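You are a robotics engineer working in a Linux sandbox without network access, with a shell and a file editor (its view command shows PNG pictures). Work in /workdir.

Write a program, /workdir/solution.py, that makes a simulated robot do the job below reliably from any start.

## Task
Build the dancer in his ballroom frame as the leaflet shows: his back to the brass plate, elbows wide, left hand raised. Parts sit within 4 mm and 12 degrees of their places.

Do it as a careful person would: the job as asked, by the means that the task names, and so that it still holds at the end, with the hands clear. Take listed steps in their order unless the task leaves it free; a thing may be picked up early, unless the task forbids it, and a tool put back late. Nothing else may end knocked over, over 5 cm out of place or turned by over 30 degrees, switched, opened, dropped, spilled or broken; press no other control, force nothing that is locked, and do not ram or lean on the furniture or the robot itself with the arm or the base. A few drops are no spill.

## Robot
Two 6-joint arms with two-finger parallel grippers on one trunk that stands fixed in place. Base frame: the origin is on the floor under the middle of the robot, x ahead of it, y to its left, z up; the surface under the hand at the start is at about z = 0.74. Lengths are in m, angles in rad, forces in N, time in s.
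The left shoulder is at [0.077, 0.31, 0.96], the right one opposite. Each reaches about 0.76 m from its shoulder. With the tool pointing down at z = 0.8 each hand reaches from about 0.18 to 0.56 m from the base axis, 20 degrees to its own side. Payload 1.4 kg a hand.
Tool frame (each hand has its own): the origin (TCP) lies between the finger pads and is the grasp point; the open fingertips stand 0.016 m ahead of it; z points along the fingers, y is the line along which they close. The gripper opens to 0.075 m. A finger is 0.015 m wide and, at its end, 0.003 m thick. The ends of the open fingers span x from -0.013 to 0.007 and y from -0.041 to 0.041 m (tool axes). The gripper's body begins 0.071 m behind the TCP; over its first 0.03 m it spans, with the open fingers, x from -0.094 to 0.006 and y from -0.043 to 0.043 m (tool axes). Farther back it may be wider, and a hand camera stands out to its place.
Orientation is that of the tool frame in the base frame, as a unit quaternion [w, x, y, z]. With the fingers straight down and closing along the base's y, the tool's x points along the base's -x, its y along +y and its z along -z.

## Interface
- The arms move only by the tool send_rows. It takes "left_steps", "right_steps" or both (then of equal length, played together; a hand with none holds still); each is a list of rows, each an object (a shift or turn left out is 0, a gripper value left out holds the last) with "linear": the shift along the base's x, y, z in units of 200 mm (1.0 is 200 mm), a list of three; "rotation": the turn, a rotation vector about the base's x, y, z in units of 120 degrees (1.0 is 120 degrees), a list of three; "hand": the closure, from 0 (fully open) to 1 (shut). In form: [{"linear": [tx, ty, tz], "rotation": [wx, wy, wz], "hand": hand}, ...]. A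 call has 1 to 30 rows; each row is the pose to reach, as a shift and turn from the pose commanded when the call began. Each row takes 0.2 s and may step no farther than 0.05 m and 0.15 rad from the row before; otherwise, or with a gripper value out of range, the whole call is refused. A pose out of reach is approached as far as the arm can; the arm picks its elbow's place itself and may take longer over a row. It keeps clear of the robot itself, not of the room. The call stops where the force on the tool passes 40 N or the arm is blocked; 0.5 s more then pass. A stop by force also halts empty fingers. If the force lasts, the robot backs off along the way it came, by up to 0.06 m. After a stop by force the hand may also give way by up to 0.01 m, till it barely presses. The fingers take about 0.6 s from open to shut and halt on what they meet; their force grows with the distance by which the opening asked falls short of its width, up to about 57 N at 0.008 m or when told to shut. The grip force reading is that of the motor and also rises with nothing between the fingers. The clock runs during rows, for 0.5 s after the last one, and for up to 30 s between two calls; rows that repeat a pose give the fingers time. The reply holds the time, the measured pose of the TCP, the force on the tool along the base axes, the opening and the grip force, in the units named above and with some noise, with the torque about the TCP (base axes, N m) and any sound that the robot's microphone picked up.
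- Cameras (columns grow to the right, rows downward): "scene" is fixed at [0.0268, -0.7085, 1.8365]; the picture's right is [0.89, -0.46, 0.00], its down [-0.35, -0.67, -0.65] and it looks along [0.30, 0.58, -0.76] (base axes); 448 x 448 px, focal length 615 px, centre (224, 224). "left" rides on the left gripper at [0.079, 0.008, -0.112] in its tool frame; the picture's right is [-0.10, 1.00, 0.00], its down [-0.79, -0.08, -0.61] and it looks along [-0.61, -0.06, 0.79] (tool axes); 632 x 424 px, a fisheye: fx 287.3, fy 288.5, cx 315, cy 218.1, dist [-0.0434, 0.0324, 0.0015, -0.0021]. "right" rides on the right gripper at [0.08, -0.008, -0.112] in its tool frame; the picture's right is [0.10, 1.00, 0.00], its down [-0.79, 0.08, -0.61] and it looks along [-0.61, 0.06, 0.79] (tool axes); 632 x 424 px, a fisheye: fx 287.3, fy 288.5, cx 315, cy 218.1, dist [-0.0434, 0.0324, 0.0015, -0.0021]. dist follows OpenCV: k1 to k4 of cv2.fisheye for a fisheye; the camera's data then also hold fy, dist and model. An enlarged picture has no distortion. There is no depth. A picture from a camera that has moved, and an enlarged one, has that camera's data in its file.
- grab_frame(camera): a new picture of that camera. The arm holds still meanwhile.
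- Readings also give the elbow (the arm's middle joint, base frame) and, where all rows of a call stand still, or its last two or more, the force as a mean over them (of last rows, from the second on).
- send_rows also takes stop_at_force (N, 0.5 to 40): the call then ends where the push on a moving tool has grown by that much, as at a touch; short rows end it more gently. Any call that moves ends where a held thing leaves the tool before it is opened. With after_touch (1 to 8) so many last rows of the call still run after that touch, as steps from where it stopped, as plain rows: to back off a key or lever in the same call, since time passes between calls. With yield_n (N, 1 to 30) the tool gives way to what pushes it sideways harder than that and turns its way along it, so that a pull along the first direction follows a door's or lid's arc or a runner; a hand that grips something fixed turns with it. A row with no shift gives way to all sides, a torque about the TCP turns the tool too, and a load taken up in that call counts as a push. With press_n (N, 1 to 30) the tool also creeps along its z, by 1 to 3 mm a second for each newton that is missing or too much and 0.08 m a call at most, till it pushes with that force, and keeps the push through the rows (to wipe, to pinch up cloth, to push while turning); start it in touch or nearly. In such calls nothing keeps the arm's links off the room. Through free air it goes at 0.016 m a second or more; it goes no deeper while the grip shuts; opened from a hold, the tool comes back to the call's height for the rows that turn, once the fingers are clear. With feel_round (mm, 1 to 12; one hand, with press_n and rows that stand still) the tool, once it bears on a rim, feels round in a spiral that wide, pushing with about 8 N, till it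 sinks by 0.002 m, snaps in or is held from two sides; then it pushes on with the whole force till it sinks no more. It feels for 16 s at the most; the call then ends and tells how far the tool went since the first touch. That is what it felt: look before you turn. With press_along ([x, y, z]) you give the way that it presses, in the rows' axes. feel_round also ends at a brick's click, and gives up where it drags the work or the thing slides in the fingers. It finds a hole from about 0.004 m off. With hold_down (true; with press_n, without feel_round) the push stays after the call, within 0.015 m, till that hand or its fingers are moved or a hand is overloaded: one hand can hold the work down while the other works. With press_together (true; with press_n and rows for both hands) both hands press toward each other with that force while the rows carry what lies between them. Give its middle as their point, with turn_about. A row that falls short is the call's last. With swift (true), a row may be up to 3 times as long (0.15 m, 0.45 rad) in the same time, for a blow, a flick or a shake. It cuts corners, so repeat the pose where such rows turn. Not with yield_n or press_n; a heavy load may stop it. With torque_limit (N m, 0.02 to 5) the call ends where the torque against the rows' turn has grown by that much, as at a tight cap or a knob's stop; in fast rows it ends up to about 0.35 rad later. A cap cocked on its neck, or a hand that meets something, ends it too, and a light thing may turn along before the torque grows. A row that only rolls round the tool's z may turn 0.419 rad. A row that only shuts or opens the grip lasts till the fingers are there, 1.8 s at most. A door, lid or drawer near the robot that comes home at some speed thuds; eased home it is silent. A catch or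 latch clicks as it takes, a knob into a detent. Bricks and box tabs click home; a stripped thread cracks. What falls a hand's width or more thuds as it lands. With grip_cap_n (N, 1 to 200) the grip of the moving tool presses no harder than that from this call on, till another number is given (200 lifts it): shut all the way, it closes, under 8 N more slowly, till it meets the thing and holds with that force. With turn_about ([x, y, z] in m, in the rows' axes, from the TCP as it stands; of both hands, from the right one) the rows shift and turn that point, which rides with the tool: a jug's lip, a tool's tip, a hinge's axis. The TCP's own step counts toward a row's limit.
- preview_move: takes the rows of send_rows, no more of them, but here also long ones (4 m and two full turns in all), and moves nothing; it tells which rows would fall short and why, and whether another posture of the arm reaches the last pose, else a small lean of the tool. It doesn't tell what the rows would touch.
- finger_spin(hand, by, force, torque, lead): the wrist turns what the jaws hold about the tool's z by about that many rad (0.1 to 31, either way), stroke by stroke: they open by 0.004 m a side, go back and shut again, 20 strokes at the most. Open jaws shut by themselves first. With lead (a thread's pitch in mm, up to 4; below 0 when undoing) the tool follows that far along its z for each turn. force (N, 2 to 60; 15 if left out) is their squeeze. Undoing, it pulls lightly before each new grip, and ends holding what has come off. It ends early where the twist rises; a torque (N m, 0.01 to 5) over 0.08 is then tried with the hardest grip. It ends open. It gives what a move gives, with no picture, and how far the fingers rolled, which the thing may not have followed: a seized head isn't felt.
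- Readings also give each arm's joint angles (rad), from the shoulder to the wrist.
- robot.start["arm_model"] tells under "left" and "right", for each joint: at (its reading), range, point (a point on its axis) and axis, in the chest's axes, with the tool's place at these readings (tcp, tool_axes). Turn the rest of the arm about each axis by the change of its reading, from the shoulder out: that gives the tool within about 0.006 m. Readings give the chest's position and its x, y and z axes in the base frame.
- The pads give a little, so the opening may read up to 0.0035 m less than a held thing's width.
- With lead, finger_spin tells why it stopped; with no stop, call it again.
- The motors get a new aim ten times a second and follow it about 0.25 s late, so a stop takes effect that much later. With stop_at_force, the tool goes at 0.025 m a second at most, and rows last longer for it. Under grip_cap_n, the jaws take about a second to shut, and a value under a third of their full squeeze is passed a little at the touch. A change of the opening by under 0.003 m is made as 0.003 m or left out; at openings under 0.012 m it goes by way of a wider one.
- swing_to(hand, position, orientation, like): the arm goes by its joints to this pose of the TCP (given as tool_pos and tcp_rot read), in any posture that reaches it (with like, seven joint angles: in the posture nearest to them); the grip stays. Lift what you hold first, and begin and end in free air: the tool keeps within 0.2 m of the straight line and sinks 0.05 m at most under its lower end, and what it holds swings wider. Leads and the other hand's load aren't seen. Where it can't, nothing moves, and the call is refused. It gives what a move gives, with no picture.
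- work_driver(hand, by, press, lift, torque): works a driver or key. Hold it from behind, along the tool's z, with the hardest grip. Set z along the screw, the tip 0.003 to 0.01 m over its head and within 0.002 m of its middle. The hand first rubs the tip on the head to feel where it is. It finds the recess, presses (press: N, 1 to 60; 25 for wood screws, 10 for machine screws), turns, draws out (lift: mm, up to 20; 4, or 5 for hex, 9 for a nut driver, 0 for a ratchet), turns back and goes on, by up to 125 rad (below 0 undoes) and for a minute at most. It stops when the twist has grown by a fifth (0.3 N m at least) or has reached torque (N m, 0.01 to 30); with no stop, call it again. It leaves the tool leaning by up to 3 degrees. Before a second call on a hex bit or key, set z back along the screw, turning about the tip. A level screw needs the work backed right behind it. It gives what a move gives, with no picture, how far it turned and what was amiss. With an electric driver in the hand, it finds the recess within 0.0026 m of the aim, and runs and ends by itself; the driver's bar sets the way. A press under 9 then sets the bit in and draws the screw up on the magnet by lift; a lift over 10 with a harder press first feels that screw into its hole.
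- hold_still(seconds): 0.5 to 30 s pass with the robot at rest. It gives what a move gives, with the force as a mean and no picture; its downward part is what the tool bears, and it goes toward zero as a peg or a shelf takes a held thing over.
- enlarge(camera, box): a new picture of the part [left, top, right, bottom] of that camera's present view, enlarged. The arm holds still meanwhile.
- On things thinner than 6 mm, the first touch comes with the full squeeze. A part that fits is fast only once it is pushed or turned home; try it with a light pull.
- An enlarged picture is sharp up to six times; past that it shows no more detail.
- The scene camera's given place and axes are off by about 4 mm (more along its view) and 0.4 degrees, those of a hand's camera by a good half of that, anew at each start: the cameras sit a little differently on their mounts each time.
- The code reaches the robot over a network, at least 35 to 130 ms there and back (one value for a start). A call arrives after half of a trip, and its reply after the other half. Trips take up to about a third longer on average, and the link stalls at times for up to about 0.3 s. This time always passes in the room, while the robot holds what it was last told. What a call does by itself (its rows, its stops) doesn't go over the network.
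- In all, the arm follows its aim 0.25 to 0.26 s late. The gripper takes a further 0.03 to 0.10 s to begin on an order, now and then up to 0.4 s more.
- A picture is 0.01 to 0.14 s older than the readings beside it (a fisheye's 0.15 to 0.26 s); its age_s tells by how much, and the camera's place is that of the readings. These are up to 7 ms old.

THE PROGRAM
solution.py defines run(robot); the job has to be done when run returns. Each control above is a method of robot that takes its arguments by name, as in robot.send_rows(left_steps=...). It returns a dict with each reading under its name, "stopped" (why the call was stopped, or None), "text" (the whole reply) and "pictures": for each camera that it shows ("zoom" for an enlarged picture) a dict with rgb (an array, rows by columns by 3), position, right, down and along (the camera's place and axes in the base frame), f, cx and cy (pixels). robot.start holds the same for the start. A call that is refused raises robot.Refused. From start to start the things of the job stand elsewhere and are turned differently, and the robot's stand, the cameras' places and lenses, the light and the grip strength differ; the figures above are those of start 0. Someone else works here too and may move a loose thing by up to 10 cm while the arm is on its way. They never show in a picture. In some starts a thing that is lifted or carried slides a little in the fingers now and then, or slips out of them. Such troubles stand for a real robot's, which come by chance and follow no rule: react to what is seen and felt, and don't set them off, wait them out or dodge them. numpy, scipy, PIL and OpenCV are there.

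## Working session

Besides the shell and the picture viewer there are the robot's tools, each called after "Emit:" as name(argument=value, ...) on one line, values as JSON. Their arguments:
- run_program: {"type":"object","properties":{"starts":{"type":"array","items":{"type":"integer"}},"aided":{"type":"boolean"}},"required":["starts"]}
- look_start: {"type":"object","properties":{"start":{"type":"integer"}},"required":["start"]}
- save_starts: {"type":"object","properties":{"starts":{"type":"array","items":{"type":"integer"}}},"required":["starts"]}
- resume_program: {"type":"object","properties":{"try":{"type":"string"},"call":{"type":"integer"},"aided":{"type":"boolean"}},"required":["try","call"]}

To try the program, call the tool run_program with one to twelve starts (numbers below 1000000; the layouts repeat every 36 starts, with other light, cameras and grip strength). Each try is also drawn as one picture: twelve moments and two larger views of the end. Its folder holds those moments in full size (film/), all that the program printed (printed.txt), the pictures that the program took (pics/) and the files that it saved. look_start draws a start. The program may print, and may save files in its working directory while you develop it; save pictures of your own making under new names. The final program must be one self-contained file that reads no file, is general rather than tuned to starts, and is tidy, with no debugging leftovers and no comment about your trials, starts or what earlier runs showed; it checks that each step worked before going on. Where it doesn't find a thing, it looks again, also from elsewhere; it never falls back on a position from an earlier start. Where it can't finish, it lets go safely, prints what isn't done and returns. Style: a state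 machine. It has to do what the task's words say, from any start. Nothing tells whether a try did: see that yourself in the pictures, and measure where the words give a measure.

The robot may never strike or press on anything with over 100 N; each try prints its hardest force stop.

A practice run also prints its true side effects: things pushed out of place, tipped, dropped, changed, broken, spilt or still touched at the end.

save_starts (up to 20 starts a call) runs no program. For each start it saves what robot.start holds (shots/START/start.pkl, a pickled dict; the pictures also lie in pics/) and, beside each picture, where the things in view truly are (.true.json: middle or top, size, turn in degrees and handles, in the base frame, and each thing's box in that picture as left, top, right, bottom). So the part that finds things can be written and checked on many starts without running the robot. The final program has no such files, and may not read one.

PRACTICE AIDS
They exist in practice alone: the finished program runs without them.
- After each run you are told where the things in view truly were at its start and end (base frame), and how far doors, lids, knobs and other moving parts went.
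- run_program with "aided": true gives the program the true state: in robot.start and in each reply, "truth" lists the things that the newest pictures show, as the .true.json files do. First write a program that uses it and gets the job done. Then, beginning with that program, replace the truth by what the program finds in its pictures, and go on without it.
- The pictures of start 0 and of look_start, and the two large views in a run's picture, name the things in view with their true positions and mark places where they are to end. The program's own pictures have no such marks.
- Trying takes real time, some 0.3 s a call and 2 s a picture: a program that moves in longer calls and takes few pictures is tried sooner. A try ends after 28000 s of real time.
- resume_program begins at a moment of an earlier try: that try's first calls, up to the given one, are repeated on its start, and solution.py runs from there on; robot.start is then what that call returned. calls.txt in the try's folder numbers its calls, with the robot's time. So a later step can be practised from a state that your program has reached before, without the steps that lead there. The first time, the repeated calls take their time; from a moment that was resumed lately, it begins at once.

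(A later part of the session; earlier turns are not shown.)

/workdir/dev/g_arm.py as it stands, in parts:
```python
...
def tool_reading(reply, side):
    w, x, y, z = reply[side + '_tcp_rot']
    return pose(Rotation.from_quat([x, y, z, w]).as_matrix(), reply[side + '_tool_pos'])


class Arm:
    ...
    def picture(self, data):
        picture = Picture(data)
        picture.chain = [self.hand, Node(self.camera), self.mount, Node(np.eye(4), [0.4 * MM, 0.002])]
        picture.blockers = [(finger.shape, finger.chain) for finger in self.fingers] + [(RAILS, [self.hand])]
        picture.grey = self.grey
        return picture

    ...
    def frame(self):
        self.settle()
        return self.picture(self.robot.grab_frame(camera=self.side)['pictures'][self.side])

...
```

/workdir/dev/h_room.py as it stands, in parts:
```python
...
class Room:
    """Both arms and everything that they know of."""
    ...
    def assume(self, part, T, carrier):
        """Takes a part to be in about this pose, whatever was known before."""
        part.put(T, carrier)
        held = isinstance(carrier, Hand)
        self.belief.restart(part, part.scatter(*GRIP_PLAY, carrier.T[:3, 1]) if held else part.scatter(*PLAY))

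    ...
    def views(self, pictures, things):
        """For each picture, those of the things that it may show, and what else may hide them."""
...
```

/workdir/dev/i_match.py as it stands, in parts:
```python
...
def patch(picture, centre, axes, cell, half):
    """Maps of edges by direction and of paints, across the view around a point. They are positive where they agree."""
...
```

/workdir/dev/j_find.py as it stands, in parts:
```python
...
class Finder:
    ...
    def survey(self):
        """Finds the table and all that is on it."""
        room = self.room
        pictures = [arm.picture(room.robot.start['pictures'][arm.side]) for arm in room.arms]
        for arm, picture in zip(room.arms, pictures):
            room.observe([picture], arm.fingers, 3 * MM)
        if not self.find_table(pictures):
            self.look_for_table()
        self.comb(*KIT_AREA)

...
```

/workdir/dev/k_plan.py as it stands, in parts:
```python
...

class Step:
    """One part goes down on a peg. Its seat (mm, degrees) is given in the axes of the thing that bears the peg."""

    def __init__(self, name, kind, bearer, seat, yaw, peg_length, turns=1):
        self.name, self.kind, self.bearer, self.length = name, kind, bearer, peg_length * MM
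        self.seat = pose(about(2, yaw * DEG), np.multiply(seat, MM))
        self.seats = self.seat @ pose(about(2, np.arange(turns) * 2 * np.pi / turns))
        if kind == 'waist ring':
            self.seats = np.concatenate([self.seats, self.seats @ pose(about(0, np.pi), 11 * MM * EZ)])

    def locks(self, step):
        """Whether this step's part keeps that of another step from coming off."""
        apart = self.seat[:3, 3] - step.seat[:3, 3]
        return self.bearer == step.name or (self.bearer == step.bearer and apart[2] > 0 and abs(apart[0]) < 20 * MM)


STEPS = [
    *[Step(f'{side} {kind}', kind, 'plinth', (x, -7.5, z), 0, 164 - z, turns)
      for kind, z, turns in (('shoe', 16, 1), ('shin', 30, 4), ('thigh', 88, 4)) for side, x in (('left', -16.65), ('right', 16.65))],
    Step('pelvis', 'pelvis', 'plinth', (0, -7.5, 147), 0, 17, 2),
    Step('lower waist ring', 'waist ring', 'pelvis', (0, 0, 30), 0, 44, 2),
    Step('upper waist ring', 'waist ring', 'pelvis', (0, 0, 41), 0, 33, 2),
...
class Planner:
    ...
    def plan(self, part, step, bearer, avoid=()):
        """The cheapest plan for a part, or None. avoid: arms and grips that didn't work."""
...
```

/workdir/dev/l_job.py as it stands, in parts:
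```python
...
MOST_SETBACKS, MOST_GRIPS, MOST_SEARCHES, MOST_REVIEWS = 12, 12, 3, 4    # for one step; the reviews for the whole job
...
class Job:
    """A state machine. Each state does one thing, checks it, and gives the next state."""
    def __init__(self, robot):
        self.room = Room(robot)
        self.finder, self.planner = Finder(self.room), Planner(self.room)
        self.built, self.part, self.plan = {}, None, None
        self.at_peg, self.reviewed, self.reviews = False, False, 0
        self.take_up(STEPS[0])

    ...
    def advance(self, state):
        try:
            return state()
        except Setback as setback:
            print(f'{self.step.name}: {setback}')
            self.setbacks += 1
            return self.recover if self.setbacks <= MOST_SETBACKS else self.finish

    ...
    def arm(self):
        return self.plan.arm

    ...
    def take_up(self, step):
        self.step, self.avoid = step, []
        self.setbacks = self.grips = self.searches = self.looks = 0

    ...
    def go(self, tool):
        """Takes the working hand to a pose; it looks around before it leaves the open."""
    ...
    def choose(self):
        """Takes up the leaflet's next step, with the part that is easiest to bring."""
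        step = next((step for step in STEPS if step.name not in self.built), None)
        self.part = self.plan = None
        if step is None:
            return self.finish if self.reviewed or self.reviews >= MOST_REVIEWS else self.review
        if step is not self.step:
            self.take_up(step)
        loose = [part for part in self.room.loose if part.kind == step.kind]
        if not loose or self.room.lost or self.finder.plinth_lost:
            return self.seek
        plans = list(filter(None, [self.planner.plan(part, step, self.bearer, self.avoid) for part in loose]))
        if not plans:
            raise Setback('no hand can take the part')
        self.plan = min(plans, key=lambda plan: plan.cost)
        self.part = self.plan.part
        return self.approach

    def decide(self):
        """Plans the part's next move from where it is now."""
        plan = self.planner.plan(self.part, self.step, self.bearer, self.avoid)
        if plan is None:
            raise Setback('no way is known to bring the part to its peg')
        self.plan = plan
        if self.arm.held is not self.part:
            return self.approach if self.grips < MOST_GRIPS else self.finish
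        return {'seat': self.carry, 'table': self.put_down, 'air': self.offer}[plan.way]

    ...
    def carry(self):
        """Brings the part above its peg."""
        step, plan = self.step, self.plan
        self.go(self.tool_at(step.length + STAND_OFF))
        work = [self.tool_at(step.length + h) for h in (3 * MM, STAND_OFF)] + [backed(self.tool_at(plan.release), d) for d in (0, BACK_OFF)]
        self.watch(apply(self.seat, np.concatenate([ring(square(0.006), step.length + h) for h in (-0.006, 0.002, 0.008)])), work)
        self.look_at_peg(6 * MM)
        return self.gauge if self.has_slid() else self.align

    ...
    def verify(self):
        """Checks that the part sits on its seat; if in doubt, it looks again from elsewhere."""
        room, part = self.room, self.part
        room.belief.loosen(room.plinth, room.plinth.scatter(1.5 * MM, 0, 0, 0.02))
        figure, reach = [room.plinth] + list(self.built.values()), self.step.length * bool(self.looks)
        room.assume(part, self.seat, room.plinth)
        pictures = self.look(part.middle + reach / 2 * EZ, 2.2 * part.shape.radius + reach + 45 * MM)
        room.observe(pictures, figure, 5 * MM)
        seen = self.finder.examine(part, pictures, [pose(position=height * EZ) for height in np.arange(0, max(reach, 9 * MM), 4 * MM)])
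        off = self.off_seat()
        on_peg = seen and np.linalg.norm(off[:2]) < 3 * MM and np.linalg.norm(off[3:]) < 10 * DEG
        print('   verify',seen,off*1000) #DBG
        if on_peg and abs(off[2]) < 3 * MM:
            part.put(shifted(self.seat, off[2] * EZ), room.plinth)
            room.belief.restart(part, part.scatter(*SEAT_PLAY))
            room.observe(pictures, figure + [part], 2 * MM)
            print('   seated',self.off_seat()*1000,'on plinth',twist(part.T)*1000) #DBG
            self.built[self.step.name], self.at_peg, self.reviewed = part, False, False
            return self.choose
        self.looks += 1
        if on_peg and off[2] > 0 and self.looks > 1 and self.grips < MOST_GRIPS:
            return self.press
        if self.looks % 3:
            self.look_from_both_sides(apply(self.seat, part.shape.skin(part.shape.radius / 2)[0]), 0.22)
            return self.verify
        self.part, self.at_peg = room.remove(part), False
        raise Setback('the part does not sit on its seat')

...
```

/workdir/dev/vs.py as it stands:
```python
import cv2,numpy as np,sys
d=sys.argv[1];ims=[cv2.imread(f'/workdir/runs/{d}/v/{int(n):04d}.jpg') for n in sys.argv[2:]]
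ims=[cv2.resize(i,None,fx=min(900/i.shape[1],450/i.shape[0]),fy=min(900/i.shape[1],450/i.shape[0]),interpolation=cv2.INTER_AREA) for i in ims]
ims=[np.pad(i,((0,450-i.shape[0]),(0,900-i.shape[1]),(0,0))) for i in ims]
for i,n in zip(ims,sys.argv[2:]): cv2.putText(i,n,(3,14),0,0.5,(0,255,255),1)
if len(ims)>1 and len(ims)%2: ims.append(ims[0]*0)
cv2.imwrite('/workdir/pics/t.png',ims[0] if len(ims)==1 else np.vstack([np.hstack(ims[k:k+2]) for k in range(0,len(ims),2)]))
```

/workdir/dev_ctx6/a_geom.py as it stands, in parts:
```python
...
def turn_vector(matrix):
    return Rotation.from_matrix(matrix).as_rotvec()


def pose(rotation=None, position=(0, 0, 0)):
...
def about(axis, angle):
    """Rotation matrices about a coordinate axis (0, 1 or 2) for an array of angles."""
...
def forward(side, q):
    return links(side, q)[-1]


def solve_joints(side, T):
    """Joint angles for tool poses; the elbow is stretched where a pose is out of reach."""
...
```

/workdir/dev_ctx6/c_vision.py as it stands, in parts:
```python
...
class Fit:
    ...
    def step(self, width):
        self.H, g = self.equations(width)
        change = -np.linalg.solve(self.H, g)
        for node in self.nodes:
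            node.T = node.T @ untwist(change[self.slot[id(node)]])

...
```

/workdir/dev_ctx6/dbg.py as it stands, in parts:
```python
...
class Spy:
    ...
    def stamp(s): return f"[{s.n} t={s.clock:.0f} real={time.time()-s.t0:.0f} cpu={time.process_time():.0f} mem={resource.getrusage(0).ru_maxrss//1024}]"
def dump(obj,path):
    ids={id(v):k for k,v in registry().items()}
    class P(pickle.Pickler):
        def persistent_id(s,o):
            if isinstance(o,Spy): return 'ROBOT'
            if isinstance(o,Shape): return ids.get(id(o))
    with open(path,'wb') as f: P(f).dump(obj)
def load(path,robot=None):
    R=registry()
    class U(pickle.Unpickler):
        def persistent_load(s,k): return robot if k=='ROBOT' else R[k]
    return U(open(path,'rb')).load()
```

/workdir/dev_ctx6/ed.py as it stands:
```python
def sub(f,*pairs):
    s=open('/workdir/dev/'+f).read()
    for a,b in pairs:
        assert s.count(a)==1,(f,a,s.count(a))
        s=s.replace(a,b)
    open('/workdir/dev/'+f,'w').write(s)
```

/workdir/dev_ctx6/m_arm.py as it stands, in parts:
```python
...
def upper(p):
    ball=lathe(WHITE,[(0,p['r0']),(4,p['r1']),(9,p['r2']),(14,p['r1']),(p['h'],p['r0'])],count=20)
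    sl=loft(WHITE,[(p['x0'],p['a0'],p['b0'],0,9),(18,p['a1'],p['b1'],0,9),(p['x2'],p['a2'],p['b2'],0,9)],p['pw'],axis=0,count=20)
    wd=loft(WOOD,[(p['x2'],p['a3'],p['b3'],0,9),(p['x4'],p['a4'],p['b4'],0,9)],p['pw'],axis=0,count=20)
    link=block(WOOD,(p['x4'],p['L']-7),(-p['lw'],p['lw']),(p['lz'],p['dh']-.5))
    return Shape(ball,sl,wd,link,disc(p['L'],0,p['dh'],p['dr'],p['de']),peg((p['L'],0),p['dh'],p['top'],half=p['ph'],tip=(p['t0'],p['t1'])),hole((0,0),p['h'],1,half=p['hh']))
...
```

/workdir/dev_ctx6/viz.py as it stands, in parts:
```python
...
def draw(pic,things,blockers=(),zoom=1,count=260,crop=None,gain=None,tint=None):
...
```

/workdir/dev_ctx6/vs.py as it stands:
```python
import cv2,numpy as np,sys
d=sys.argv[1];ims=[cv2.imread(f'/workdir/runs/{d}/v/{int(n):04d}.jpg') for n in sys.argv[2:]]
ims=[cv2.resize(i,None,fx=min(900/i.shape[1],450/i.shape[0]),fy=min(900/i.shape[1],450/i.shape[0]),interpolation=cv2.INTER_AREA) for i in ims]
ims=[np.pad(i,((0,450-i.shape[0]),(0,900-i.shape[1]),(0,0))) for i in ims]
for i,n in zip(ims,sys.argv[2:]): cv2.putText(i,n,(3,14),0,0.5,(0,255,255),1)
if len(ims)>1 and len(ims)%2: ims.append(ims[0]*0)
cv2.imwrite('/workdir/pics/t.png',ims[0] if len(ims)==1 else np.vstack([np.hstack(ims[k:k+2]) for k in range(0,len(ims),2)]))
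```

```bash
cd /workdir/dev; python3 - <<'E'
from ed import sub
sub('k_plan.py',
("""            self.seats = np.concatenate([self.seats, self.seats @ pose(about(0, np.pi), 11 * MM * EZ)])
""","""            self.seats = np.concatenate([self.seats, self.seats @ RING_FLIP])
"""),
("class Step:","RING_FLIP = pose(about(0, np.pi), 11 * MM * EZ)    # a waist ring is the same either way up\n\n\nclass Step:"))
sub('l_job.py',
("""        step, plan = self.step, self.plan
        self.go(""","""        step, plan = self.step, self.plan
        if plan.goal[2, 2] < 0:
            plan.goal, plan.hold = plan.goal @ RING_FLIP, RING_FLIP @ plan.hold
            self.room.assume(self.part, self.part.pose @ RING_FLIP, self.arm.hand)
        self.go("""),
("""        if on_peg and off[2] > 0 and self.looks > 1 and self.grips < MOST_GRIPS:
            return self.press
""","""        if on_peg and off[2] > 0 and self.looks > 1:
            return self.press if self.grips < MOST_GRIPS else self.finish
"""))
sub('j_find.py',
("pictures = [arm.picture(room.robot.start['pictures'][arm.side]) for arm in room.arms]","pictures = [arm.frame() for arm in room.arms]"))
E
cat > drive.py <<'E'
"""dev driver: logs states, checkpoints each step, draws fits"""
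import os,sys,glob,json,traceback,time
from l_job import *
import dbg,viz
np.set_printoptions(precision=1,suppress=True,linewidth=200)
def mend(J):
    r=J.room;r.arms[0].other,r.arms[1].other=r.arms[::-1]
    for o,k,v in [(r,'lost',[]),(J.finder,'plinth_lost',False),(J,'at_peg',False),(J,'reviewed',False),(J,'reviews',0),(J,'searches',0),(J,'looks',0)]+[(a,'sag',np.zeros(6)) for a in r.arms]:
        if not hasattr(o,k): setattr(o,k,v)
    if J.step: J.step=next(s for s in STEPS if s.name==J.step.name)
def number(): return int(os.getcwd().split('start')[-1])
def drive(robot,stop=None,resume=None,patch=None,cap=1e9,skip=()):
    sys.stdout=open('log.txt','w',1);os.makedirs('ck',exist_ok=True);os.makedirs('v',exist_ok=True)
    robot=dbg.Spy(robot)
    STEPS[:]=[s for s in STEPS if not any(k in s.name for k in skip)]
    if resume:
        path,n=resume;J,name=dbg.load(path,robot);robot.n=n;mend(J)
    else: J=Job(robot);name='survey'
    if patch: patch(J)
    obs=Room.observe
    def observe(room,pictures,things,*a,**k):
        v=obs(room,pictures,things,*a,**k)
        if any(p.fisheye is None for p in pictures) and any(t.kind not in('finger',) for t in things):
            ims=[viz.draw(p,th,bl,count=150) for p,th,bl in room.views(pictures,things)]
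            h=max(i.shape[0] for i in ims);im=np.hstack([np.pad(i,((0,h-i.shape[0]),(0,0),(0,0))) for i in ims])
            cv2.imwrite(f'v/{robot.n:04d}.jpg',im[...,::-1],[1,85])
        return v
    Room.observe=observe
    state=getattr(J,name)
    while state:
        name=state.__name__
        p=J.plan
        print(robot.stamp(),name.upper(),J.step.name if J.step else '',f'{p.arm.side} {p.way} c{p.cost:.1f} w{p.width*1000:.0f} rel{p.release*1000:.0f}' if p and name in('approach','carry','put_down','offer') else '')
        if name in('choose','decide','carry','recover','align','approach','verify','seek','review'): 
            dbg.dump((J,name),f'ck/{robot.n:04d}_{name}.pkl')
        if stop and stop(J,name): break
        if time.time()-robot.t0>cap and name in('choose','decide','recover','seek'): break
        try: state=J.advance(state)
        except Exception: traceback.print_exc(file=sys.stdout);break
    print(robot.stamp(),'END')
E
cat > ../solution.py <<'E'
import os
os.environ['OMP_NUM_THREADS']=os.environ['OPENBLAS_NUM_THREADS']='1'
import sys;sys.path.insert(0,'/workdir/dev')
import drive
def run(robot):
    drive.drive(robot,resume=('/workdir/runs/020_start2/ck/0286_align.pkl',286),cap=500)
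E
```

```text
(no output)
```

Emit:
resume_program(try="runs/020_start2", call=286)

```text
start 2: the program ran to its end; ended at 819 s after 144 calls; force stops 0; side effects: fig shin1 is still touched; picture: runs/026_start2/film.png
truly, at the start (base frame, m): figure plinth middle [0.409, 0.163, 0.822], turned -91.0 degrees; toy shoe middle [0.278, 0.34, 0.752], turned -20.0 degrees; toy shoe middle [0.322, 0.012, 0.755], turned 178.0 degrees; pelvis block middle [0.53, 0.365, 0.785], turned 162.0 degrees; chest block middle [0.558, -0.025, 0.795], turned 99.0 degrees; waist ring middle [0.32, 0.44, 0.753], turned -90.0 degrees; waist ring middle [0.269, -0.147, 0.75], turned -48.0 degrees; left scapula middle [0.423, 0.383, 0.754], turned -93.0 degrees; right scapula middle [0.504, 0.037, 0.759], turned 65.0 degrees; upper arm middle [0.428, 0.314, 0.749], turned -167.0 degrees; upper arm middle [0.388, -0.027, 0.757], turned -90.0 degrees; raised forearm middle [0.397, 0.574, 0.769], turned 14.0 degrees; level forearm middle [0.474, -0.213, 0.749], turned -107.0 degrees; raised hand middle [0.505, 0.43, 0.766], turned 167.0 degrees; level hand middle [0.373, -0.209, 0.751], turned -99.0 degrees; neck ring middle [0.344, 0.593, 0.745], turned -69.0 degrees
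truly, at the end (base frame, m): figure plinth middle [0.409, 0.162, 0.822], turned -91.0 degrees; toy shoe middle [0.415, 0.179, 0.765], turned -92.0 degrees; toy shoe middle [0.414, 0.146, 0.765], turned -91.0 degrees; pelvis block middle [0.53, 0.365, 0.785], turned 162.0 degrees; chest block middle [0.558, -0.025, 0.795], turned 99.0 degrees; waist ring middle [0.32, 0.44, 0.753], turned -90.0 degrees; waist ring middle [0.269, -0.147, 0.75], turned -48.0 degrees; left scapula middle [0.423, 0.383, 0.754], turned -93.0 degrees; right scapula middle [0.504, 0.037, 0.759], turned 65.0 degrees; upper arm middle [0.428, 0.314, 0.749], turned -167.0 degrees; upper arm middle [0.388, -0.027, 0.757], turned -90.0 degrees; raised forearm middle [0.397, 0.574, 0.769], turned 14.0 degrees; level forearm middle [0.474, -0.213, 0.749], turned -107.0 degrees; raised hand middle [0.505, 0.43, 0.766], turned 167.0 degrees; level hand middle [0.373, -0.209, 0.751], turned -99.0 degrees; neck ring middle [0.344, 0.593, 0.745], turned -69.0 degrees
```

```bash
cd /workdir; cat runs/026*/log.txt | cut -c1-200
```

```text
[286 t=0 real=0 cpu=1 mem=94] ALIGN left shin 
   glided [ -0.    0.3 144.1   3.4   2.4   0.9]
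   peg 2 shin:0.88 plinth:0.87 finger:0.93 off [  0.1   1.3 144.4   4.4  -0.2  -1.5] hold [-0.2 -0.1  0.5 -2.8  7.3 -6.1]
   glided [  0.3   0.7 139.4   4.5  -1.7   1.2]
   peg 2 shin:0.90 plinth:0.88 finger:0.91 off [  0.2   0.8 139.3   3.5   4.9  -0.5] hold [-0.1 -0.1  0.4 -3.6  1.4 -7.3]
[294 t=466 real=19 cpu=1 mem=145] THREAD left shin 
   tap [0. 0.] 0.0 [ 0.6  0.9 -1.5  3.6 -6.1  1.5]
   tap [0. 0.] 1.5 [ 1.2  0.6 -1.7  2.3 -9.  22.5]
   tap [0. 0.] -1.5 [  0.8  -0.1  -1.7   5.4  -6.6 -29.7]
   tap [0. 0.] 3.0 [  1.    0.3  -1.9   2.2 -17.   48.4]
   tap [0. 0.] -3.0 [  0.3  -0.5  -2.1   3.9  -9.1 -49.9]
   tap [0. 0.] 4.5 [ 0.3 -0.7 -5.1  0.3 -6.3 76.3]
[301 t=490 real=69 cpu=1 mem=145] LOWER left shin 
   peg 2 shin:0.89 plinth:0.83 finger:0.92 off [  0.    0.  128.8  -2.4  12.7  80.5] hold [ -0.   -0.1   0.4  -0.3 -16.4  -6.7]
   lowered 0 [ -0.9   0.3 115.7   4.2   5.1   4.4]
   lowered 0 [ -0.7   0.3 102.8   1.8   4.4   2.9]
   lowered 0 [-0.6 -0.4 88.9  0.6  0.8  0.3]
   lowered 0 [-0.3  0.1 75.6  2.8 -0.9 -0.3]
   lowered 0 [-0.6  0.1 61.5  6.4 -3.8 -0.3]
   lowered 0 [-0.1 -0.5 46.9  0.2 -2.9  1.1]
   lowered 0 [-0.3 -0.5 33.4  0.9 -4.8  2.9]
   lowered 0 [-0.4 -0.6 20.4 -0.9 -9.2  1.6]
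   lowered 0 [  0.2  -0.8   8.1  -4.5 -12.3   2.3]
   lowered 0 [ 0.3 -0.9  1.  -1.5 -9.9 -0.6]
[316 t=523 real=141 cpu=1 mem=160] VERIFY left shin 
   examine 2 shin 0.80/88 0.81/89 0.81/91 0.49/45 4 best 0.80 moved [ -0.5  -0.5   0.7  -3.4   1.6 -10.5]
    hole facing 0.56 scale 4509 sure 0.56 yaw 8.4
    hole facing 0.56 scale 4501 sure 0.57 yaw 0.0
   verify True [ -0.7  -0.6   0.7  -3.1   1.4 131.6]
   seated [ 0.  -0.2  0.5 -2.3 -0.6 -6.5] on plinth [-16.6  -7.7  30.5  -2.3  -0.6  -6.5]
[319 t=524 real=146 cpu=2 mem=172] CHOOSE left shin 
[319 t=524 real=150 cpu=6 mem=180] APPROACH right shin right seat c0.1 w21 rel2
   examine 2 shin 0.82/96 0.82/96 0.49/38 3 best 0.82 moved [-1.2 -0.3 -0.4 -5.  11.6 -4.6]
    hole facing 0.36 scale 6132 sure 0.90 yaw 2.5
    hole facing 0.36 scale 6127 sure 0.90 yaw -0.0
[330 t=549 real=187 cpu=9 mem=221] TAKE right shin 
   width 20.7 19.0 miss [-1.3 -0.9  0.3  5.1 -4.2 -1.8]
[339 t=566 real=218 cpu=9 mem=221] GAUGE right shin 
   examine 2 shin 0.81/73 0.80/73 0.48/34 3 best 0.81 moved [  0.4  -0.9  -0.6  -1.9 -18.4   9.1]
   examine 2 shin 0.85/81 0.85/81 0.52/41 3 best 0.85 moved [-0.4 -0.5 -0.1 -7.   4.3  0.6]
    hole facing 0.81 scale 6439 sure 0.83 yaw -1.4
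    hole facing 0.81 scale 6440 sure 0.83 yaw -0.0
[347 t=572 real=242 cpu=10 mem=221] DECIDE right shin 
[347 t=572 real=242 cpu=10 mem=221] CARRY right shin right seat c0.3 w20 rel2
   peg 2 shin:0.90 plinth:0.86 finger:0.87 finger:0.75 off [  0.3  -3.4 164.3  13.8   4.    4. ] hold [-0.2  0.  -0.2 -0.7 -6.9  4.9]
[358 t=591 real=290 cpu=11 mem=221] ALIGN right shin 
   glided [  0.3  -1.8 145.7  -1.6   3.8   2.3]
   peg 2 shin:0.87 plinth:0.85 finger:0.90 finger:0.92 off [  1.6  -3.  145.6  -0.3   3.6   9.8] hold [-0.  -0.  -0.1  3.9 -6.   8.2]
   glided [  0.5  -0.7 139.7  -3.6   0.9   6.5]
   peg 2 shin:0.88 plinth:0.85 finger:0.93 finger:0.91 off [  0.3  -1.1 139.8  -2.3   0.2  12.7] hold [ 0.1  0.1 -0.1  8.3 -7.5 10.4]
[366 t=600 real=315 cpu=12 mem=221] THREAD right shin 
   tap [0. 0.] 0.0 [ -1.9  -1.2  -0.7 -12.    9.6  -3.4]
   tap [0. 0.] 1.5 [ -1.4  -1.8  -0.9 -15.6  11.2  26.1]
   tap [0. 0.] -1.5 [ -0.8  -2.7  -1.  -18.    4.6 -19.8]
   tap [0. 0.] 3.0 [ -0.6  -2.3  -1.2 -16.2   8.9  52.2]
   tap [0. 0.] -3.0 [ -2.9  -2.9  -0.9 -16.2   8.4 -50.7]
   tap [0. 0.] 4.5 [ -1.1  -2.1  -1.2 -17.3  10.5  78.8]
   tap [0. 0.] -4.5 [ -3.8  -2.5  -1.  -19.4  10.1 -78.2]
   tap [2. 0.] 0.0 [ 0.7 -1.5 -0.3 -9.2  8.2  1.4]
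   tap [-2.  0.] 0.0 [ -3.2  -3.1  -0.8 -11.8   4.6   3.3]
   tap [1.  1.7] 0.0 [ 0.1  1.   0.5 -9.7  6.2  4. ]
   tap [-1.  -1.7] 0.0 [ -3.3  -3.9  -1.1 -11.5   9.3  -0.9]
   tap [-1.   1.7] 0.0 [ -1.7   0.1   2.  -14.8   7.4   0.7]
   tap [ 1.  -1.7] 0.0 [-1.5 -4.3 -1.1 -9.8  8.5  1. ]
   tap [0. 0.] 0.0 [ -0.7  -0.6   0.2 -11.7   4.1   2.3]
   tap [0. 0.] 1.5 [  0.6  -0.6  -0.9 -10.8   5.2  26. ]
   tap [0. 0.] -1.5 [ -1.8  -0.6  -0.8 -12.    9.  -27. ]
   tap [0. 0.] 3.0 [  0.   -1.3  -1.  -11.5   3.8  51.9]
   tap [0. 0.] -3.0 [ -2.8  -1.2  -0.9 -12.5  10.7 -49.8]
   tap [0. 0.] 4.5 [  0.2  -0.6  -0.9 -11.3   7.5  77.5]
   tap [0. 0.] -4.5 [ -3.1  -0.3  -0.7 -10.3  12.9 -82.7]
   tap [0. 0.] 6.0 [ -0.2  -1.   -0.6 -10.6   5.1 101.7]
   tap [0. 0.] -6.0 [  -4.    -0.6   -0.6  -12.4   11.7 -105.8]
   tap [0. 0.] 7.5 [  0.3  -0.3  -0.5  -9.3   7.3 131.6]
   tap [0. 0.] -7.5 [  -4.    -0.1   -1.1  -10.6    9.4 -134.6]
   tap [0. 0.] 9.0 [ -0.2  -0.7  -1.  -12.8   4.8 159.2]
   tap [0. 0.] -9.0 [  -2.8   -1.4   -1.   -14.1    7.6 -156.8]
   tap [0. 0.] 10.5 [ -0.3  -0.3  -0.9 -10.5   6.7 182.2]
   tap [0. 0.] -10.5 [  -3.    -0.    -0.8  -13.5    9.  -182.8]
   tap [0. 0.] 12.0 [  0.1  -0.5  -1.   -7.2   9.1 206.6]
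   tap [0. 0.] -12.0 [  -2.9   -0.3   -0.5  -15.8   10.  -208.8]
right shin: the hole does not find the peg
[430 t=819 real=849 cpu=12 mem=221] RECOVER right shin 
[430 t=819 real=849 cpu=12 mem=221] END
```

```bash
cd /workdir/dev; python3 vs.py 026_start2 347 366 339 363 2>/dev/null || ls ../runs/026_start2/v; python3 - <<'E'
import numpy as np
np.set_printoptions(precision=1,suppress=True,linewidth=200)
for l in open('/workdir/runs/026_start2/glides.txt'):
    s,free,c,a,b,q,sag=eval(l);a,b,q,sag=map(np.array,(a,b,q,sag))
    if free: print(s[0],c,'q',np.round(b,2).tolist(),'way',(b-a)*1000,'err',(q-b)*1000,'sag',sag*1000)
E
```

```text
0290.jpg
0294.jpg
0304.jpg
0319.jpg
0330.jpg
0335.jpg
0342.jpg
0347.jpg
0358.jpg
0362.jpg
0366.jpg
l 4 q [-0.01, 0.12, 0.39, 0.74, -0.99, 1.22] way [  0.8   7.4  51.5 -57.8  -2.2   1.3] err [-1.9 -4.3 -0.3 -2.2  3.6 -4.1] sag [-0.8 -2.7 -1.3 -0.7 -3.2 -1. ]
l 2 q [-0.01, 0.13, 0.41, 0.71, -0.99, 1.21] way [  0.    2.5  11.1 -12.2   0.3  -1.2] err [-0.5 -4.1 -1.2 -2.8 -0.8 -4.4] sag [-0.2 -0.8 -1.2  0.1 -4.7  0.8]
l 1 q [-0.01, 0.12, 0.41, 0.7, -0.99, 1.21] way [0. 0. 0. 0. 0. 0.] err [-2.8 -1.2  0.5 -2.   0.9 -1.3] sag [ 0.   1.  -0.8  1.1 -4.4  2.8]
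l 6 q [0.11, 0.33, 0.72, 0.23, -1.03, 1.26] way [ 95.4 -50.7 -40.  245.6 -32.8 177.9] err [ -3.8   4.5   8.5 -12.2   5.5  -9.5] sag [ 1.   1.4 -1.   1.8 -4.8  3.3]
r 2 q [-0.0, 0.8, -0.01, 0.61, 1.05, -1.4] way [-1.5 12.8 -4.1 -5.8  9.6 -4.9] err [ -0.5 -10.   10.8  -3.2  -2.1   3.3] sag [-1.1 -2.   0.9 -2.   2.   0.4]
l 2 q [0.13, 0.32, 0.71, 0.3, -1.03, 1.31] way [14.7 -5.  -8.8 39.3 -3.3 29.1] err [-0.1  2.9 -5.6 12.3 -1.1 14.5] sag [ 2.6 -0.7 -6.   9.2 -7.6  8.9]
r 5 q [0.04, 0.85, -0.04, 0.58, 1.05, -1.39] way [ 34.2  44.5 -26.8 -29.2   9.4   6.3] err [-4.9  0.6 -4.6 -3.8  1.2 -3. ] sag [-0.9  3.9 -5.6 -0.8  2.8 -0.9]
r 1 q [0.04, 0.85, -0.04, 0.58, 1.05, -1.39] way [0. 0. 0. 0. 0. 0.] err [-2.3  1.2  1.3  2.7  3.6 -4. ] sag [ 1.4  3.7 -3.5  0.8  2.4  0.2]
r 1 q [0.04, 0.85, -0.04, 0.59, 1.06, -1.4] way [0. 0. 0. 0. 0. 0.] err [ 0.7  0.  -2.4 -3.4  1.4  5.8] sag [ 2.2  3.3 -3.9 -0.1  0.9  1.9]
r 6 q [0.08, 0.8, -0.03, 0.56, 1.05, -1.32] way [  0.  -43.5 -15.1  58.3   0.    0.1] err [ -2.1   9.3   5.1 -14.   -2.1   5.6] sag [ 2.   3.3 -3.1  1.2  0.4 -1.1]
r 2 q [0.9, 0.41, 0.06, 0.01, 0.13, -0.06] way [  3.5  10.7 -13.5   0.3  -2.1   2.3] err [ 3.3 -8.4  4.6  8.  -3.4 -2.1] sag [ 2.7 -2.1 -5.6  8.5  1.1 -3.9]
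r 1 q [0.9, 0.41, 0.06, 0.01, 0.13, -0.06] way [0. 0. 0. 0. 0. 0.] err [ 2.4 -5.6  5.2  0.6 -3.5 -4. ] sag [ 1.4  2.7 -7.7  4.   2.5 -3.2]
r 5 q [0.9, 0.42, 0.14, -0.09, 0.13, -0.05] way [ -6.4   7.4  66.1 -81.1   7.3   6.4] err [  3.8   0.8 -10.7   7.1  -2.3  -1.2] sag [  0.6   5.6 -10.3   3.8   3.9  -1.5]
r 2 q [0.9, 0.42, 0.16, -0.12, 0.13, -0.05] way [ -2.5   2.9  12.  -13.9  -1.3   2.3] err [-0.1 -2.2 -3.8  3.3  6.5 -2.1] sag [-1.   5.3 -3.9 -0.1  4.7 -1. ]
r 1 q [0.9, 0.42, 0.16, -0.12, 0.12, -0.04] way [0. 0. 0. 0. 0. 0.] err [ 0.5  1.1 -2.7  0.7 -4.1 -0.9] sag [-0.9  6.1 -2.2 -1.4  1.1 -0.3]
r 4 q [0.91, 0.42, 0.16, -0.11, 0.11, -0.04] way [-10.7  -9.2 -14.4  42.   59.5 -36.4] err [  1.2   9.9   3.9 -16.4  -4.3   2.3] sag [-1.1  5.8 -1.3 -1.6  2.9  0. ]
r 2 q [0.91, 0.42, 0.15, -0.11, 0.11, -0.04] way [-0.5 -4.7 -2.4  8.5  2.1 -1.2] err [-0.2  4.5  0.6  4.8  3.1  0.6] sag [-1.5 -0.1 -3.   5.7  4.9 -0.8]
r 2 q [0.91, 0.42, 0.15, -0.11, 0.11, -0.04] way [ 0.2 -2.1 -0.5 -2.3 -1.6 -0.3] err [ 0.1  3.4  0.9  4.3 -0.4  1. ] sag [-1.4 -2.2 -3.2  3.4  3.7 -1. ]
r 2 q [0.91, 0.42, 0.15, -0.11, 0.11, -0.04] way [-0.1 -1.6 -0.7 -2.   0.1 -0.5] err [-1.3  0.3  4.2  1.9 -0.8  1.6] sag [-1.5 -3.5 -3.5  1.4  3.9 -1.4]
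r 2 q [0.9, 0.43, 0.14, -0.11, 0.12, -0.05] way [ -3.7   1.3 -14.8  19.8   2.9  -1.1] err [ 1.1 -3.7  4.2  2.   2.4  0.3] sag [-1.  -3.6 -5.4  0.8  4.2 -1.9]
r 1 q [0.9, 0.43, 0.14, -0.1, 0.12, -0.05] way [0. 0. 0. 0. 0. 0.] err [ 0.  -4.2  3.4 -2.9  3.5  0.2] sag [-1.4 -2.1 -7.3  0.1  3.4 -2. ]
r 1 q [0.9, 0.43, 0.14, -0.1, 0.12, -0.05] way [0. 0. 0. 0. 0. 0.] err [-1.1 -3.3 -0.5  4.1  2.5  0.6] sag [-1.4 -0.1 -8.7  1.1  1.9 -2.1]
r 1 q [0.9, 0.43, 0.14, -0.1, 0.12, -0.05] way [0. 0. 0. 0. 0. 0.] err [-0.5 -3.9  0.9  0.3  1.   1.3] sag [-1.   1.1 -8.5 -0.7  1.  -2.3]
r 3 q [0.9, 0.42, 0.16, -0.11, 0.12, -0.04] way [  2.2 -15.    3.5  20.   -4.8   0.2] err [-2.7 11.2 -6.7 -2.2  3.1 -1. ] sag [-0.8  2.8 -8.8 -0.8  0.7 -2.7]
r 2 q [0.9, 0.42, 0.16, -0.11, 0.12, -0.04] way [ 1.4 -5.5  3.2  1.1 -1.6  0.5] err [-0.4  4.1 -4.7 -1.3 -6.   0.1] sag [ 0.1 -4.  -5.2 -0.1 -0.5 -2.4]
r 1 q [0.9, 0.42, 0.16, -0.11, 0.12, -0.04] way [0. 0. 0. 0. 0. 0.] err [-0.2  2.1 -0.9  0.3 -1.4 -1.2] sag [ 0.3 -5.8 -3.   0.4  2.7 -2.4]
r 2 q [0.9, 0.44, 0.13, -0.1, 0.12, -0.04] way [  1.6   5.9 -19.5  19.2  -3.2   1.4] err [ -0.8 -10.5   9.6   0.   -1.2  -2.6] sag [ 0.3 -6.5 -2.7  0.3  3.2 -2. ]
r 1 q [0.9, 0.44, 0.13, -0.1, 0.12, -0.04] way [0. 0. 0. 0. 0. 0.] err [ 1.  -6.1 -0.5  5.5  1.   0.6] sag [ 0.6 -0.2 -8.3  0.2  3.6 -1.1]
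r 1 q [0.9, 0.44, 0.13, -0.1, 0.12, -0.04] way [0. 0. 0. 0. 0. 0.] err [ 0.9 -3.4 -3.6  5.9 -2.7 -1.8] sag [ 0.3  3.  -8.1 -2.5  3.3 -1.3]
r 1 q [0.9, 0.44, 0.13, -0.1, 0.12, -0.04] way [0. 0. 0. 0. 0. 0.] err [-0.1 -3.8 -0.1 -2.6 -2.1 -1.1] sag [-0.   4.3 -6.7 -5.6  4.2 -0.7]
r 3 q [0.9, 0.43, 0.15, -0.11, 0.12, -0.05] way [ -2.7 -13.   -1.6  24.6   3.2  -1.5] err [  0.6  11.    1.  -11.4   8.4  -0.4] sag [ 0.   5.9 -6.7 -4.8  4.9 -0.3]
r 2 q [0.9, 0.43, 0.15, -0.11, 0.12, -0.05] way [-0.3 -5.4 -0.6  5.8 -4.2  0.2] err [-0.3  5.3  2.3 -1.6  1.9  1.8] sag [-0.2 -0.7 -7.   2.2  0.1 -0.2]
r 2 q [0.9, 0.43, 0.15, -0.11, 0.12, -0.05] way [ 0.1 -2.6 -1.1  0.8 -1.  -0.9] err [ 1.   2.6  0.4  0.6 -2.2  0.8] sag [-0.1 -3.4 -7.8  2.7 -0.6 -0.8]
r 1 q [0.9, 0.43, 0.15, -0.11, 0.12, -0.05] way [0. 0. 0. 0. 0. 0.] err [ 0.2 -0.4  0.1  6.   3.  -0.2] sag [-0.4 -4.3 -8.   2.5  0.2 -1.1]
r 2 q [0.91, 0.43, 0.14, -0.1, 0.11, -0.04] way [  4.4   2.7 -13.8  19.1  -4.7   1.1] err [-2.2 -6.4  7.9 -3.  -3.8 -2.4] sag [-0.5 -4.1 -8.  -0.6 -0.8 -1. ]
r 1 q [0.91, 0.43, 0.14, -0.1, 0.11, -0.04] way [0. 0. 0. 0. 0. 0.] err [ 0.3 -5.1  2.1 -0.3 -4.  -1. ] sag [  0.3  -0.7 -12.    0.5   0.8  -0.2]
r 1 q [0.91, 0.43, 0.14, -0.1, 0.11, -0.04] way [0. 0. 0. 0. 0. 0.] err [ 1.  -3.6 -1.3  1.5 -0.8  1.6] sag [  0.2   1.8 -12.    0.6   2.5   0.2]
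r 1 q [0.91, 0.43, 0.14, -0.1, 0.11, -0.04] way [0. 0. 0. 0. 0. 0.] err [ 0.  -2.7  0.  -1.4 -2.2 -0.2] sag [ -0.2   3.3 -11.5   0.    2.8  -0.4]
r 3 q [0.9, 0.43, 0.14, -0.1, 0.12, -0.04] way [ -2.3 -10.   -4.9  23.7   1.8  -0.3] err [ 2.4 11.4 -7.8  0.3  0.1  0.3] sag [ -0.1   4.2 -11.6   0.6   3.6  -0.4]
r 2 q [0.9, 0.43, 0.14, -0.1, 0.12, -0.04] way [-1.2 -5.7  3.9 -0.2  0.  -0.1] err [ 0.8  5.8 -6.3  2.4 -0.2  0.7] sag [-1.  -2.7 -7.1  0.4  3.6 -0.4]
r 1 q [0.9, 0.43, 0.14, -0.1, 0.12, -0.04] way [0. 0. 0. 0. 0. 0.] err [ 1.4  0.  -1.2  1.9  2.2 -0.3] sag [-1.3 -5.7 -3.7 -0.4  3.6 -0.7]
```

```bash
cd /workdir
cat > solution.py <<'E'
import os
os.environ['OMP_NUM_THREADS']=os.environ['OPENBLAS_NUM_THREADS']='1'
import sys;sys.path.insert(0,'/workdir/dev')
from g_arm import *
import pickle
S=('left','right')
def run(robot):
    aim={s:tool_reading(robot.start,s) for s in S};out=[]
    def send(Q):
        for k in range(0,len(Q['left']),30):
            a={}
            for s in S:
                A=forward(s,Q[s][k:k+30])
                a[s+'_steps']=[dict(linear=((T[:3,3]-aim[s][:3,3])/.2).tolist(),rotation=(turn_vector(T[:3,:3]@aim[s][:3,:3].T)/(120*DEG)).tolist()) for T in A];aim[s]=A[-1]
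            r=robot.send_rows(**a)
            if r['stopped']: print(r['stopped'])
        return {s:solve_joints(s,tool_reading(r,s)) for s in S},r
    def go(Q,n):
        return send({s:np.linspace(solve_joints(s,aim[s]),Q[s],n+1)[1:] for s in S})
    rng=np.random.default_rng(0)
    go({'left':np.array([.9,-.1,.1,.8,0,0]),'right':np.array([-.9,-.1,.1,.8,0,0])},20)
    base=np.array([6, 16, -14.5, 10, -8.5, 7])*1e-3
    F={'plain':[0,0],'old':[1,1,1,1,.95,.85,.7,.5,0],'x1.4':[1.4,1.4,1.4,1.3,1.2,1.1,1,.9,.75,.55,0],'x2':[2,2,2,1.85,1.7,1.55,1.4,1.25,1.1,.95,.8,.6,0]}
    for P in [(-.3,.3,1.2,0,0),(.0,.5,-.3,.6,-1),(.42,.14,-.1,.1,0),(.3,-.1,1.2,0,1),(.75,-.6,.2,-.9,1.2),(.7,-.55,1.3,.3,0)]:
        Q={s:np.array([1.3 if s=='left' else -1.3,*P]) for s in S}
        go(Q,22)
        for name,f in F.items():
            for rep in range(2):
                d=rng.choice([-1,1],6)*.04
                for sg in (1,-1):
                    f2=np.array([f[0]]*3+list(f));n=len(f2)
                    if rep==0 and sg==1 or sg==1: go({s:Q[s]-d*.6 for s in S},2)
                    rows={s:(np.linspace(solve_joints(s,aim[s]),Q[s]+sg*d*.6,5)[1:][np.minimum(np.arange(n),3)]+(f2*(-1.)**np.arange(n)[::-1])[:,None]*base) for s in S}
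                    q,r=send(rows)
                    for s in S: out.append((s,P,name,np.sign(sg*d),q[s]-rows[s][-1],rows[s][-1]))
        pickle.dump(out,open('out.pkl','wb'))
E
```

```text
(no output)
```

Emit:
run_program(starts=[2,5,7])

```text
start 2: the program ran to its end; ended at 366 s after 151 calls; force stops 0; side effects: none; picture: runs/027_start2/film.png
truly, at the start (base frame, m): figure plinth middle [0.409, 0.163, 0.822], turned -91.0 degrees; toy shoe middle [0.278, 0.34, 0.752], turned -20.0 degrees; toy shoe middle [0.322, 0.012, 0.755], turned 178.0 degrees; pelvis block middle [0.53, 0.365, 0.785], turned 162.0 degrees; chest block middle [0.558, -0.025, 0.795], turned 99.0 degrees; waist ring middle [0.32, 0.44, 0.753], turned -90.0 degrees; waist ring middle [0.269, -0.147, 0.75], turned -48.0 degrees; left scapula middle [0.423, 0.383, 0.754], turned -93.0 degrees; right scapula middle [0.504, 0.037, 0.759], turned 65.0 degrees; upper arm middle [0.428, 0.314, 0.749], turned -167.0 degrees; upper arm middle [0.388, -0.027, 0.757], turned -90.0 degrees; raised forearm middle [0.397, 0.574, 0.769], turned 14.0 degrees; level forearm middle [0.474, -0.213, 0.749], turned -107.0 degrees; raised hand middle [0.505, 0.43, 0.766], turned 167.0 degrees; level hand middle [0.373, -0.209, 0.751], turned -99.0 degrees; neck ring middle [0.344, 0.593, 0.745], turned -69.0 degrees
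truly, at the end (base frame, m): figure plinth middle [0.409, 0.163, 0.822], turned -91.0 degrees; toy shoe middle [0.278, 0.34, 0.752], turned -20.0 degrees; toy shoe middle [0.322, 0.012, 0.755], turned 178.0 degrees; pelvis block middle [0.53, 0.365, 0.785], turned 162.0 degrees; chest block middle [0.558, -0.025, 0.795], turned 99.0 degrees; waist ring middle [0.32, 0.44, 0.753], turned -90.0 degrees; waist ring middle [0.269, -0.147, 0.75], turned -48.0 degrees; left scapula middle [0.423, 0.383, 0.754], turned -93.0 degrees; right scapula middle [0.504, 0.037, 0.759], turned 65.0 degrees; upper arm middle [0.428, 0.314, 0.749], turned -167.0 degrees; upper arm middle [0.388, -0.027, 0.757], turned -90.0 degrees; raised forearm middle [0.397, 0.574, 0.769], turned 14.0 degrees; level forearm middle [0.474, -0.213, 0.749], turned -107.0 degrees; raised hand middle [0.505, 0.43, 0.766], turned 167.0 degrees; level hand middle [0.373, -0.209, 0.751], turned -99.0 degrees; neck ring middle [0.344, 0.593, 0.745], turned -69.0 degrees

start 5: the program ran to its end; ended at 360 s after 151 calls; force stops 0; side effects: none; picture: runs/027_start5/film.png
truly, at the start (base frame, m): figure plinth middle [0.37, 0.184, 0.822], turned 84.0 degrees; toy shoe middle [0.312, 0.332, 0.754], turned 52.0 degrees; toy shoe middle [0.321, -0.005, 0.755], turned -90.0 degrees; pelvis block middle [0.54, 0.38, 0.785], turned -90.0 degrees; chest block middle [0.529, -0.013, 0.795], turned -112.0 degrees; waist ring middle [0.32, 0.458, 0.753], turned -118.0 degrees; waist ring middle [0.28, -0.058, 0.752], turned -111.0 degrees; left scapula middle [0.456, 0.378, 0.775], turned -90.0 degrees; right scapula middle [0.457, -0.017, 0.775], turned -90.0 degrees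; upper arm middle [0.388, 0.393, 0.757], turned 90.0 degrees; upper arm middle [0.388, -0.027, 0.757], turned -90.0 degrees; raised forearm middle [0.317, 0.587, 0.769], turned 103.0 degrees; level forearm middle [0.398, -0.186, 0.757], turned -97.0 degrees; raised hand middle [0.388, 0.57, 0.758], turned -60.0 degrees; level hand middle [0.32, -0.155, 0.766], turned 0.0 degrees; neck ring middle [0.426, 0.435, 0.753], turned -10.0 degrees
truly, at the end (base frame, m): figure plinth middle [0.37, 0.184, 0.822], turned 84.0 degrees; toy shoe middle [0.312, 0.332, 0.754], turned 52.0 degrees; toy shoe middle [0.321, -0.005, 0.755], turned -90.0 degrees; pelvis block middle [0.54, 0.38, 0.785], turned -90.0 degrees; chest block middle [0.529, -0.013, 0.795], turned -112.0 degrees; waist ring middle [0.32, 0.458, 0.753], turned -118.0 degrees; waist ring middle [0.28, -0.058, 0.752], turned -111.0 degrees; left scapula middle [0.456, 0.378, 0.775], turned -90.0 degrees; right scapula middle [0.457, -0.017, 0.775], turned -90.0 degrees; upper arm middle [0.388, 0.393, 0.757], turned 90.0 degrees; upper arm middle [0.388, -0.027, 0.757], turned -90.0 degrees; raised forearm middle [0.317, 0.587, 0.769], turned 103.0 degrees; level forearm middle [0.398, -0.186, 0.757], turned -97.0 degrees; raised hand middle [0.388, 0.57, 0.758], turned -60.0 degrees; level hand middle [0.32, -0.155, 0.766], turned 0.0 degrees; neck ring middle [0.426, 0.435, 0.753], turned -10.0 degrees

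start 7: the program ran to its end; ended at 369 s after 151 calls; force stops 0; side effects: none; picture: runs/027_start7/film.png
truly, at the start (base frame, m): figure plinth middle [0.464, 0.082, 0.822], turned -81.0 degrees; toy shoe middle [0.323, 0.273, 0.755], turned -90.0 degrees; toy shoe middle [0.321, -0.105, 0.755], turned -90.0 degrees; pelvis block middle [0.538, 0.271, 0.785], turned 53.0 degrees; chest block middle [0.54, -0.125, 0.795], turned -90.0 degrees; waist ring middle [0.3, 0.423, 0.753], turned 26.0 degrees; waist ring middle [0.29, -0.315, 0.745], turned -178.0 degrees; left scapula middle [0.459, 0.282, 0.775], turned -90.0 degrees; right scapula middle [0.457, -0.118, 0.775], turned -90.0 degrees; upper arm middle [0.389, 0.213, 0.749], turned 164.0 degrees; upper arm middle [0.393, -0.068, 0.755], turned 51.0 degrees; raised forearm middle [0.428, 0.417, 0.777], turned 28.0 degrees; level forearm middle [0.522, -0.229, 0.757], turned -68.0 degrees; raised hand middle [0.517, 0.48, 0.758], turned 44.0 degrees; level hand middle [0.429, -0.24, 0.759], turned 94.0 degrees; neck ring middle [0.388, 0.455, 0.75], turned 104.0 degrees
truly, at the end (base frame, m): figure plinth middle [0.464, 0.082, 0.822], turned -81.0 degrees; toy shoe middle [0.323, 0.273, 0.755], turned -90.0 degrees; toy shoe middle [0.321, -0.105, 0.755], turned -90.0 degrees; pelvis block middle [0.538, 0.271, 0.785], turned 53.0 degrees; chest block middle [0.54, -0.125, 0.795], turned -90.0 degrees; waist ring middle [0.3, 0.423, 0.753], turned 26.0 degrees; waist ring middle [0.29, -0.315, 0.745], turned -178.0 degrees; left scapula middle [0.459, 0.282, 0.775], turned -90.0 degrees; right scapula middle [0.457, -0.118, 0.775], turned -90.0 degrees; upper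 arm middle [0.389, 0.213, 0.749], turned 164.0 degrees; upper arm middle [0.393, -0.068, 0.755], turned 51.0 degrees; raised forearm middle [0.428, 0.417, 0.777], turned 28.0 degrees; level forearm middle [0.522, -0.229, 0.757], turned -68.0 degrees; raised hand middle [0.517, 0.48, 0.758], turned 44.0 degrees; level hand middle [0.429, -0.24, 0.759], turned 94.0 degrees; neck ring middle [0.388, 0.455, 0.75], turned 104.0 degrees
```

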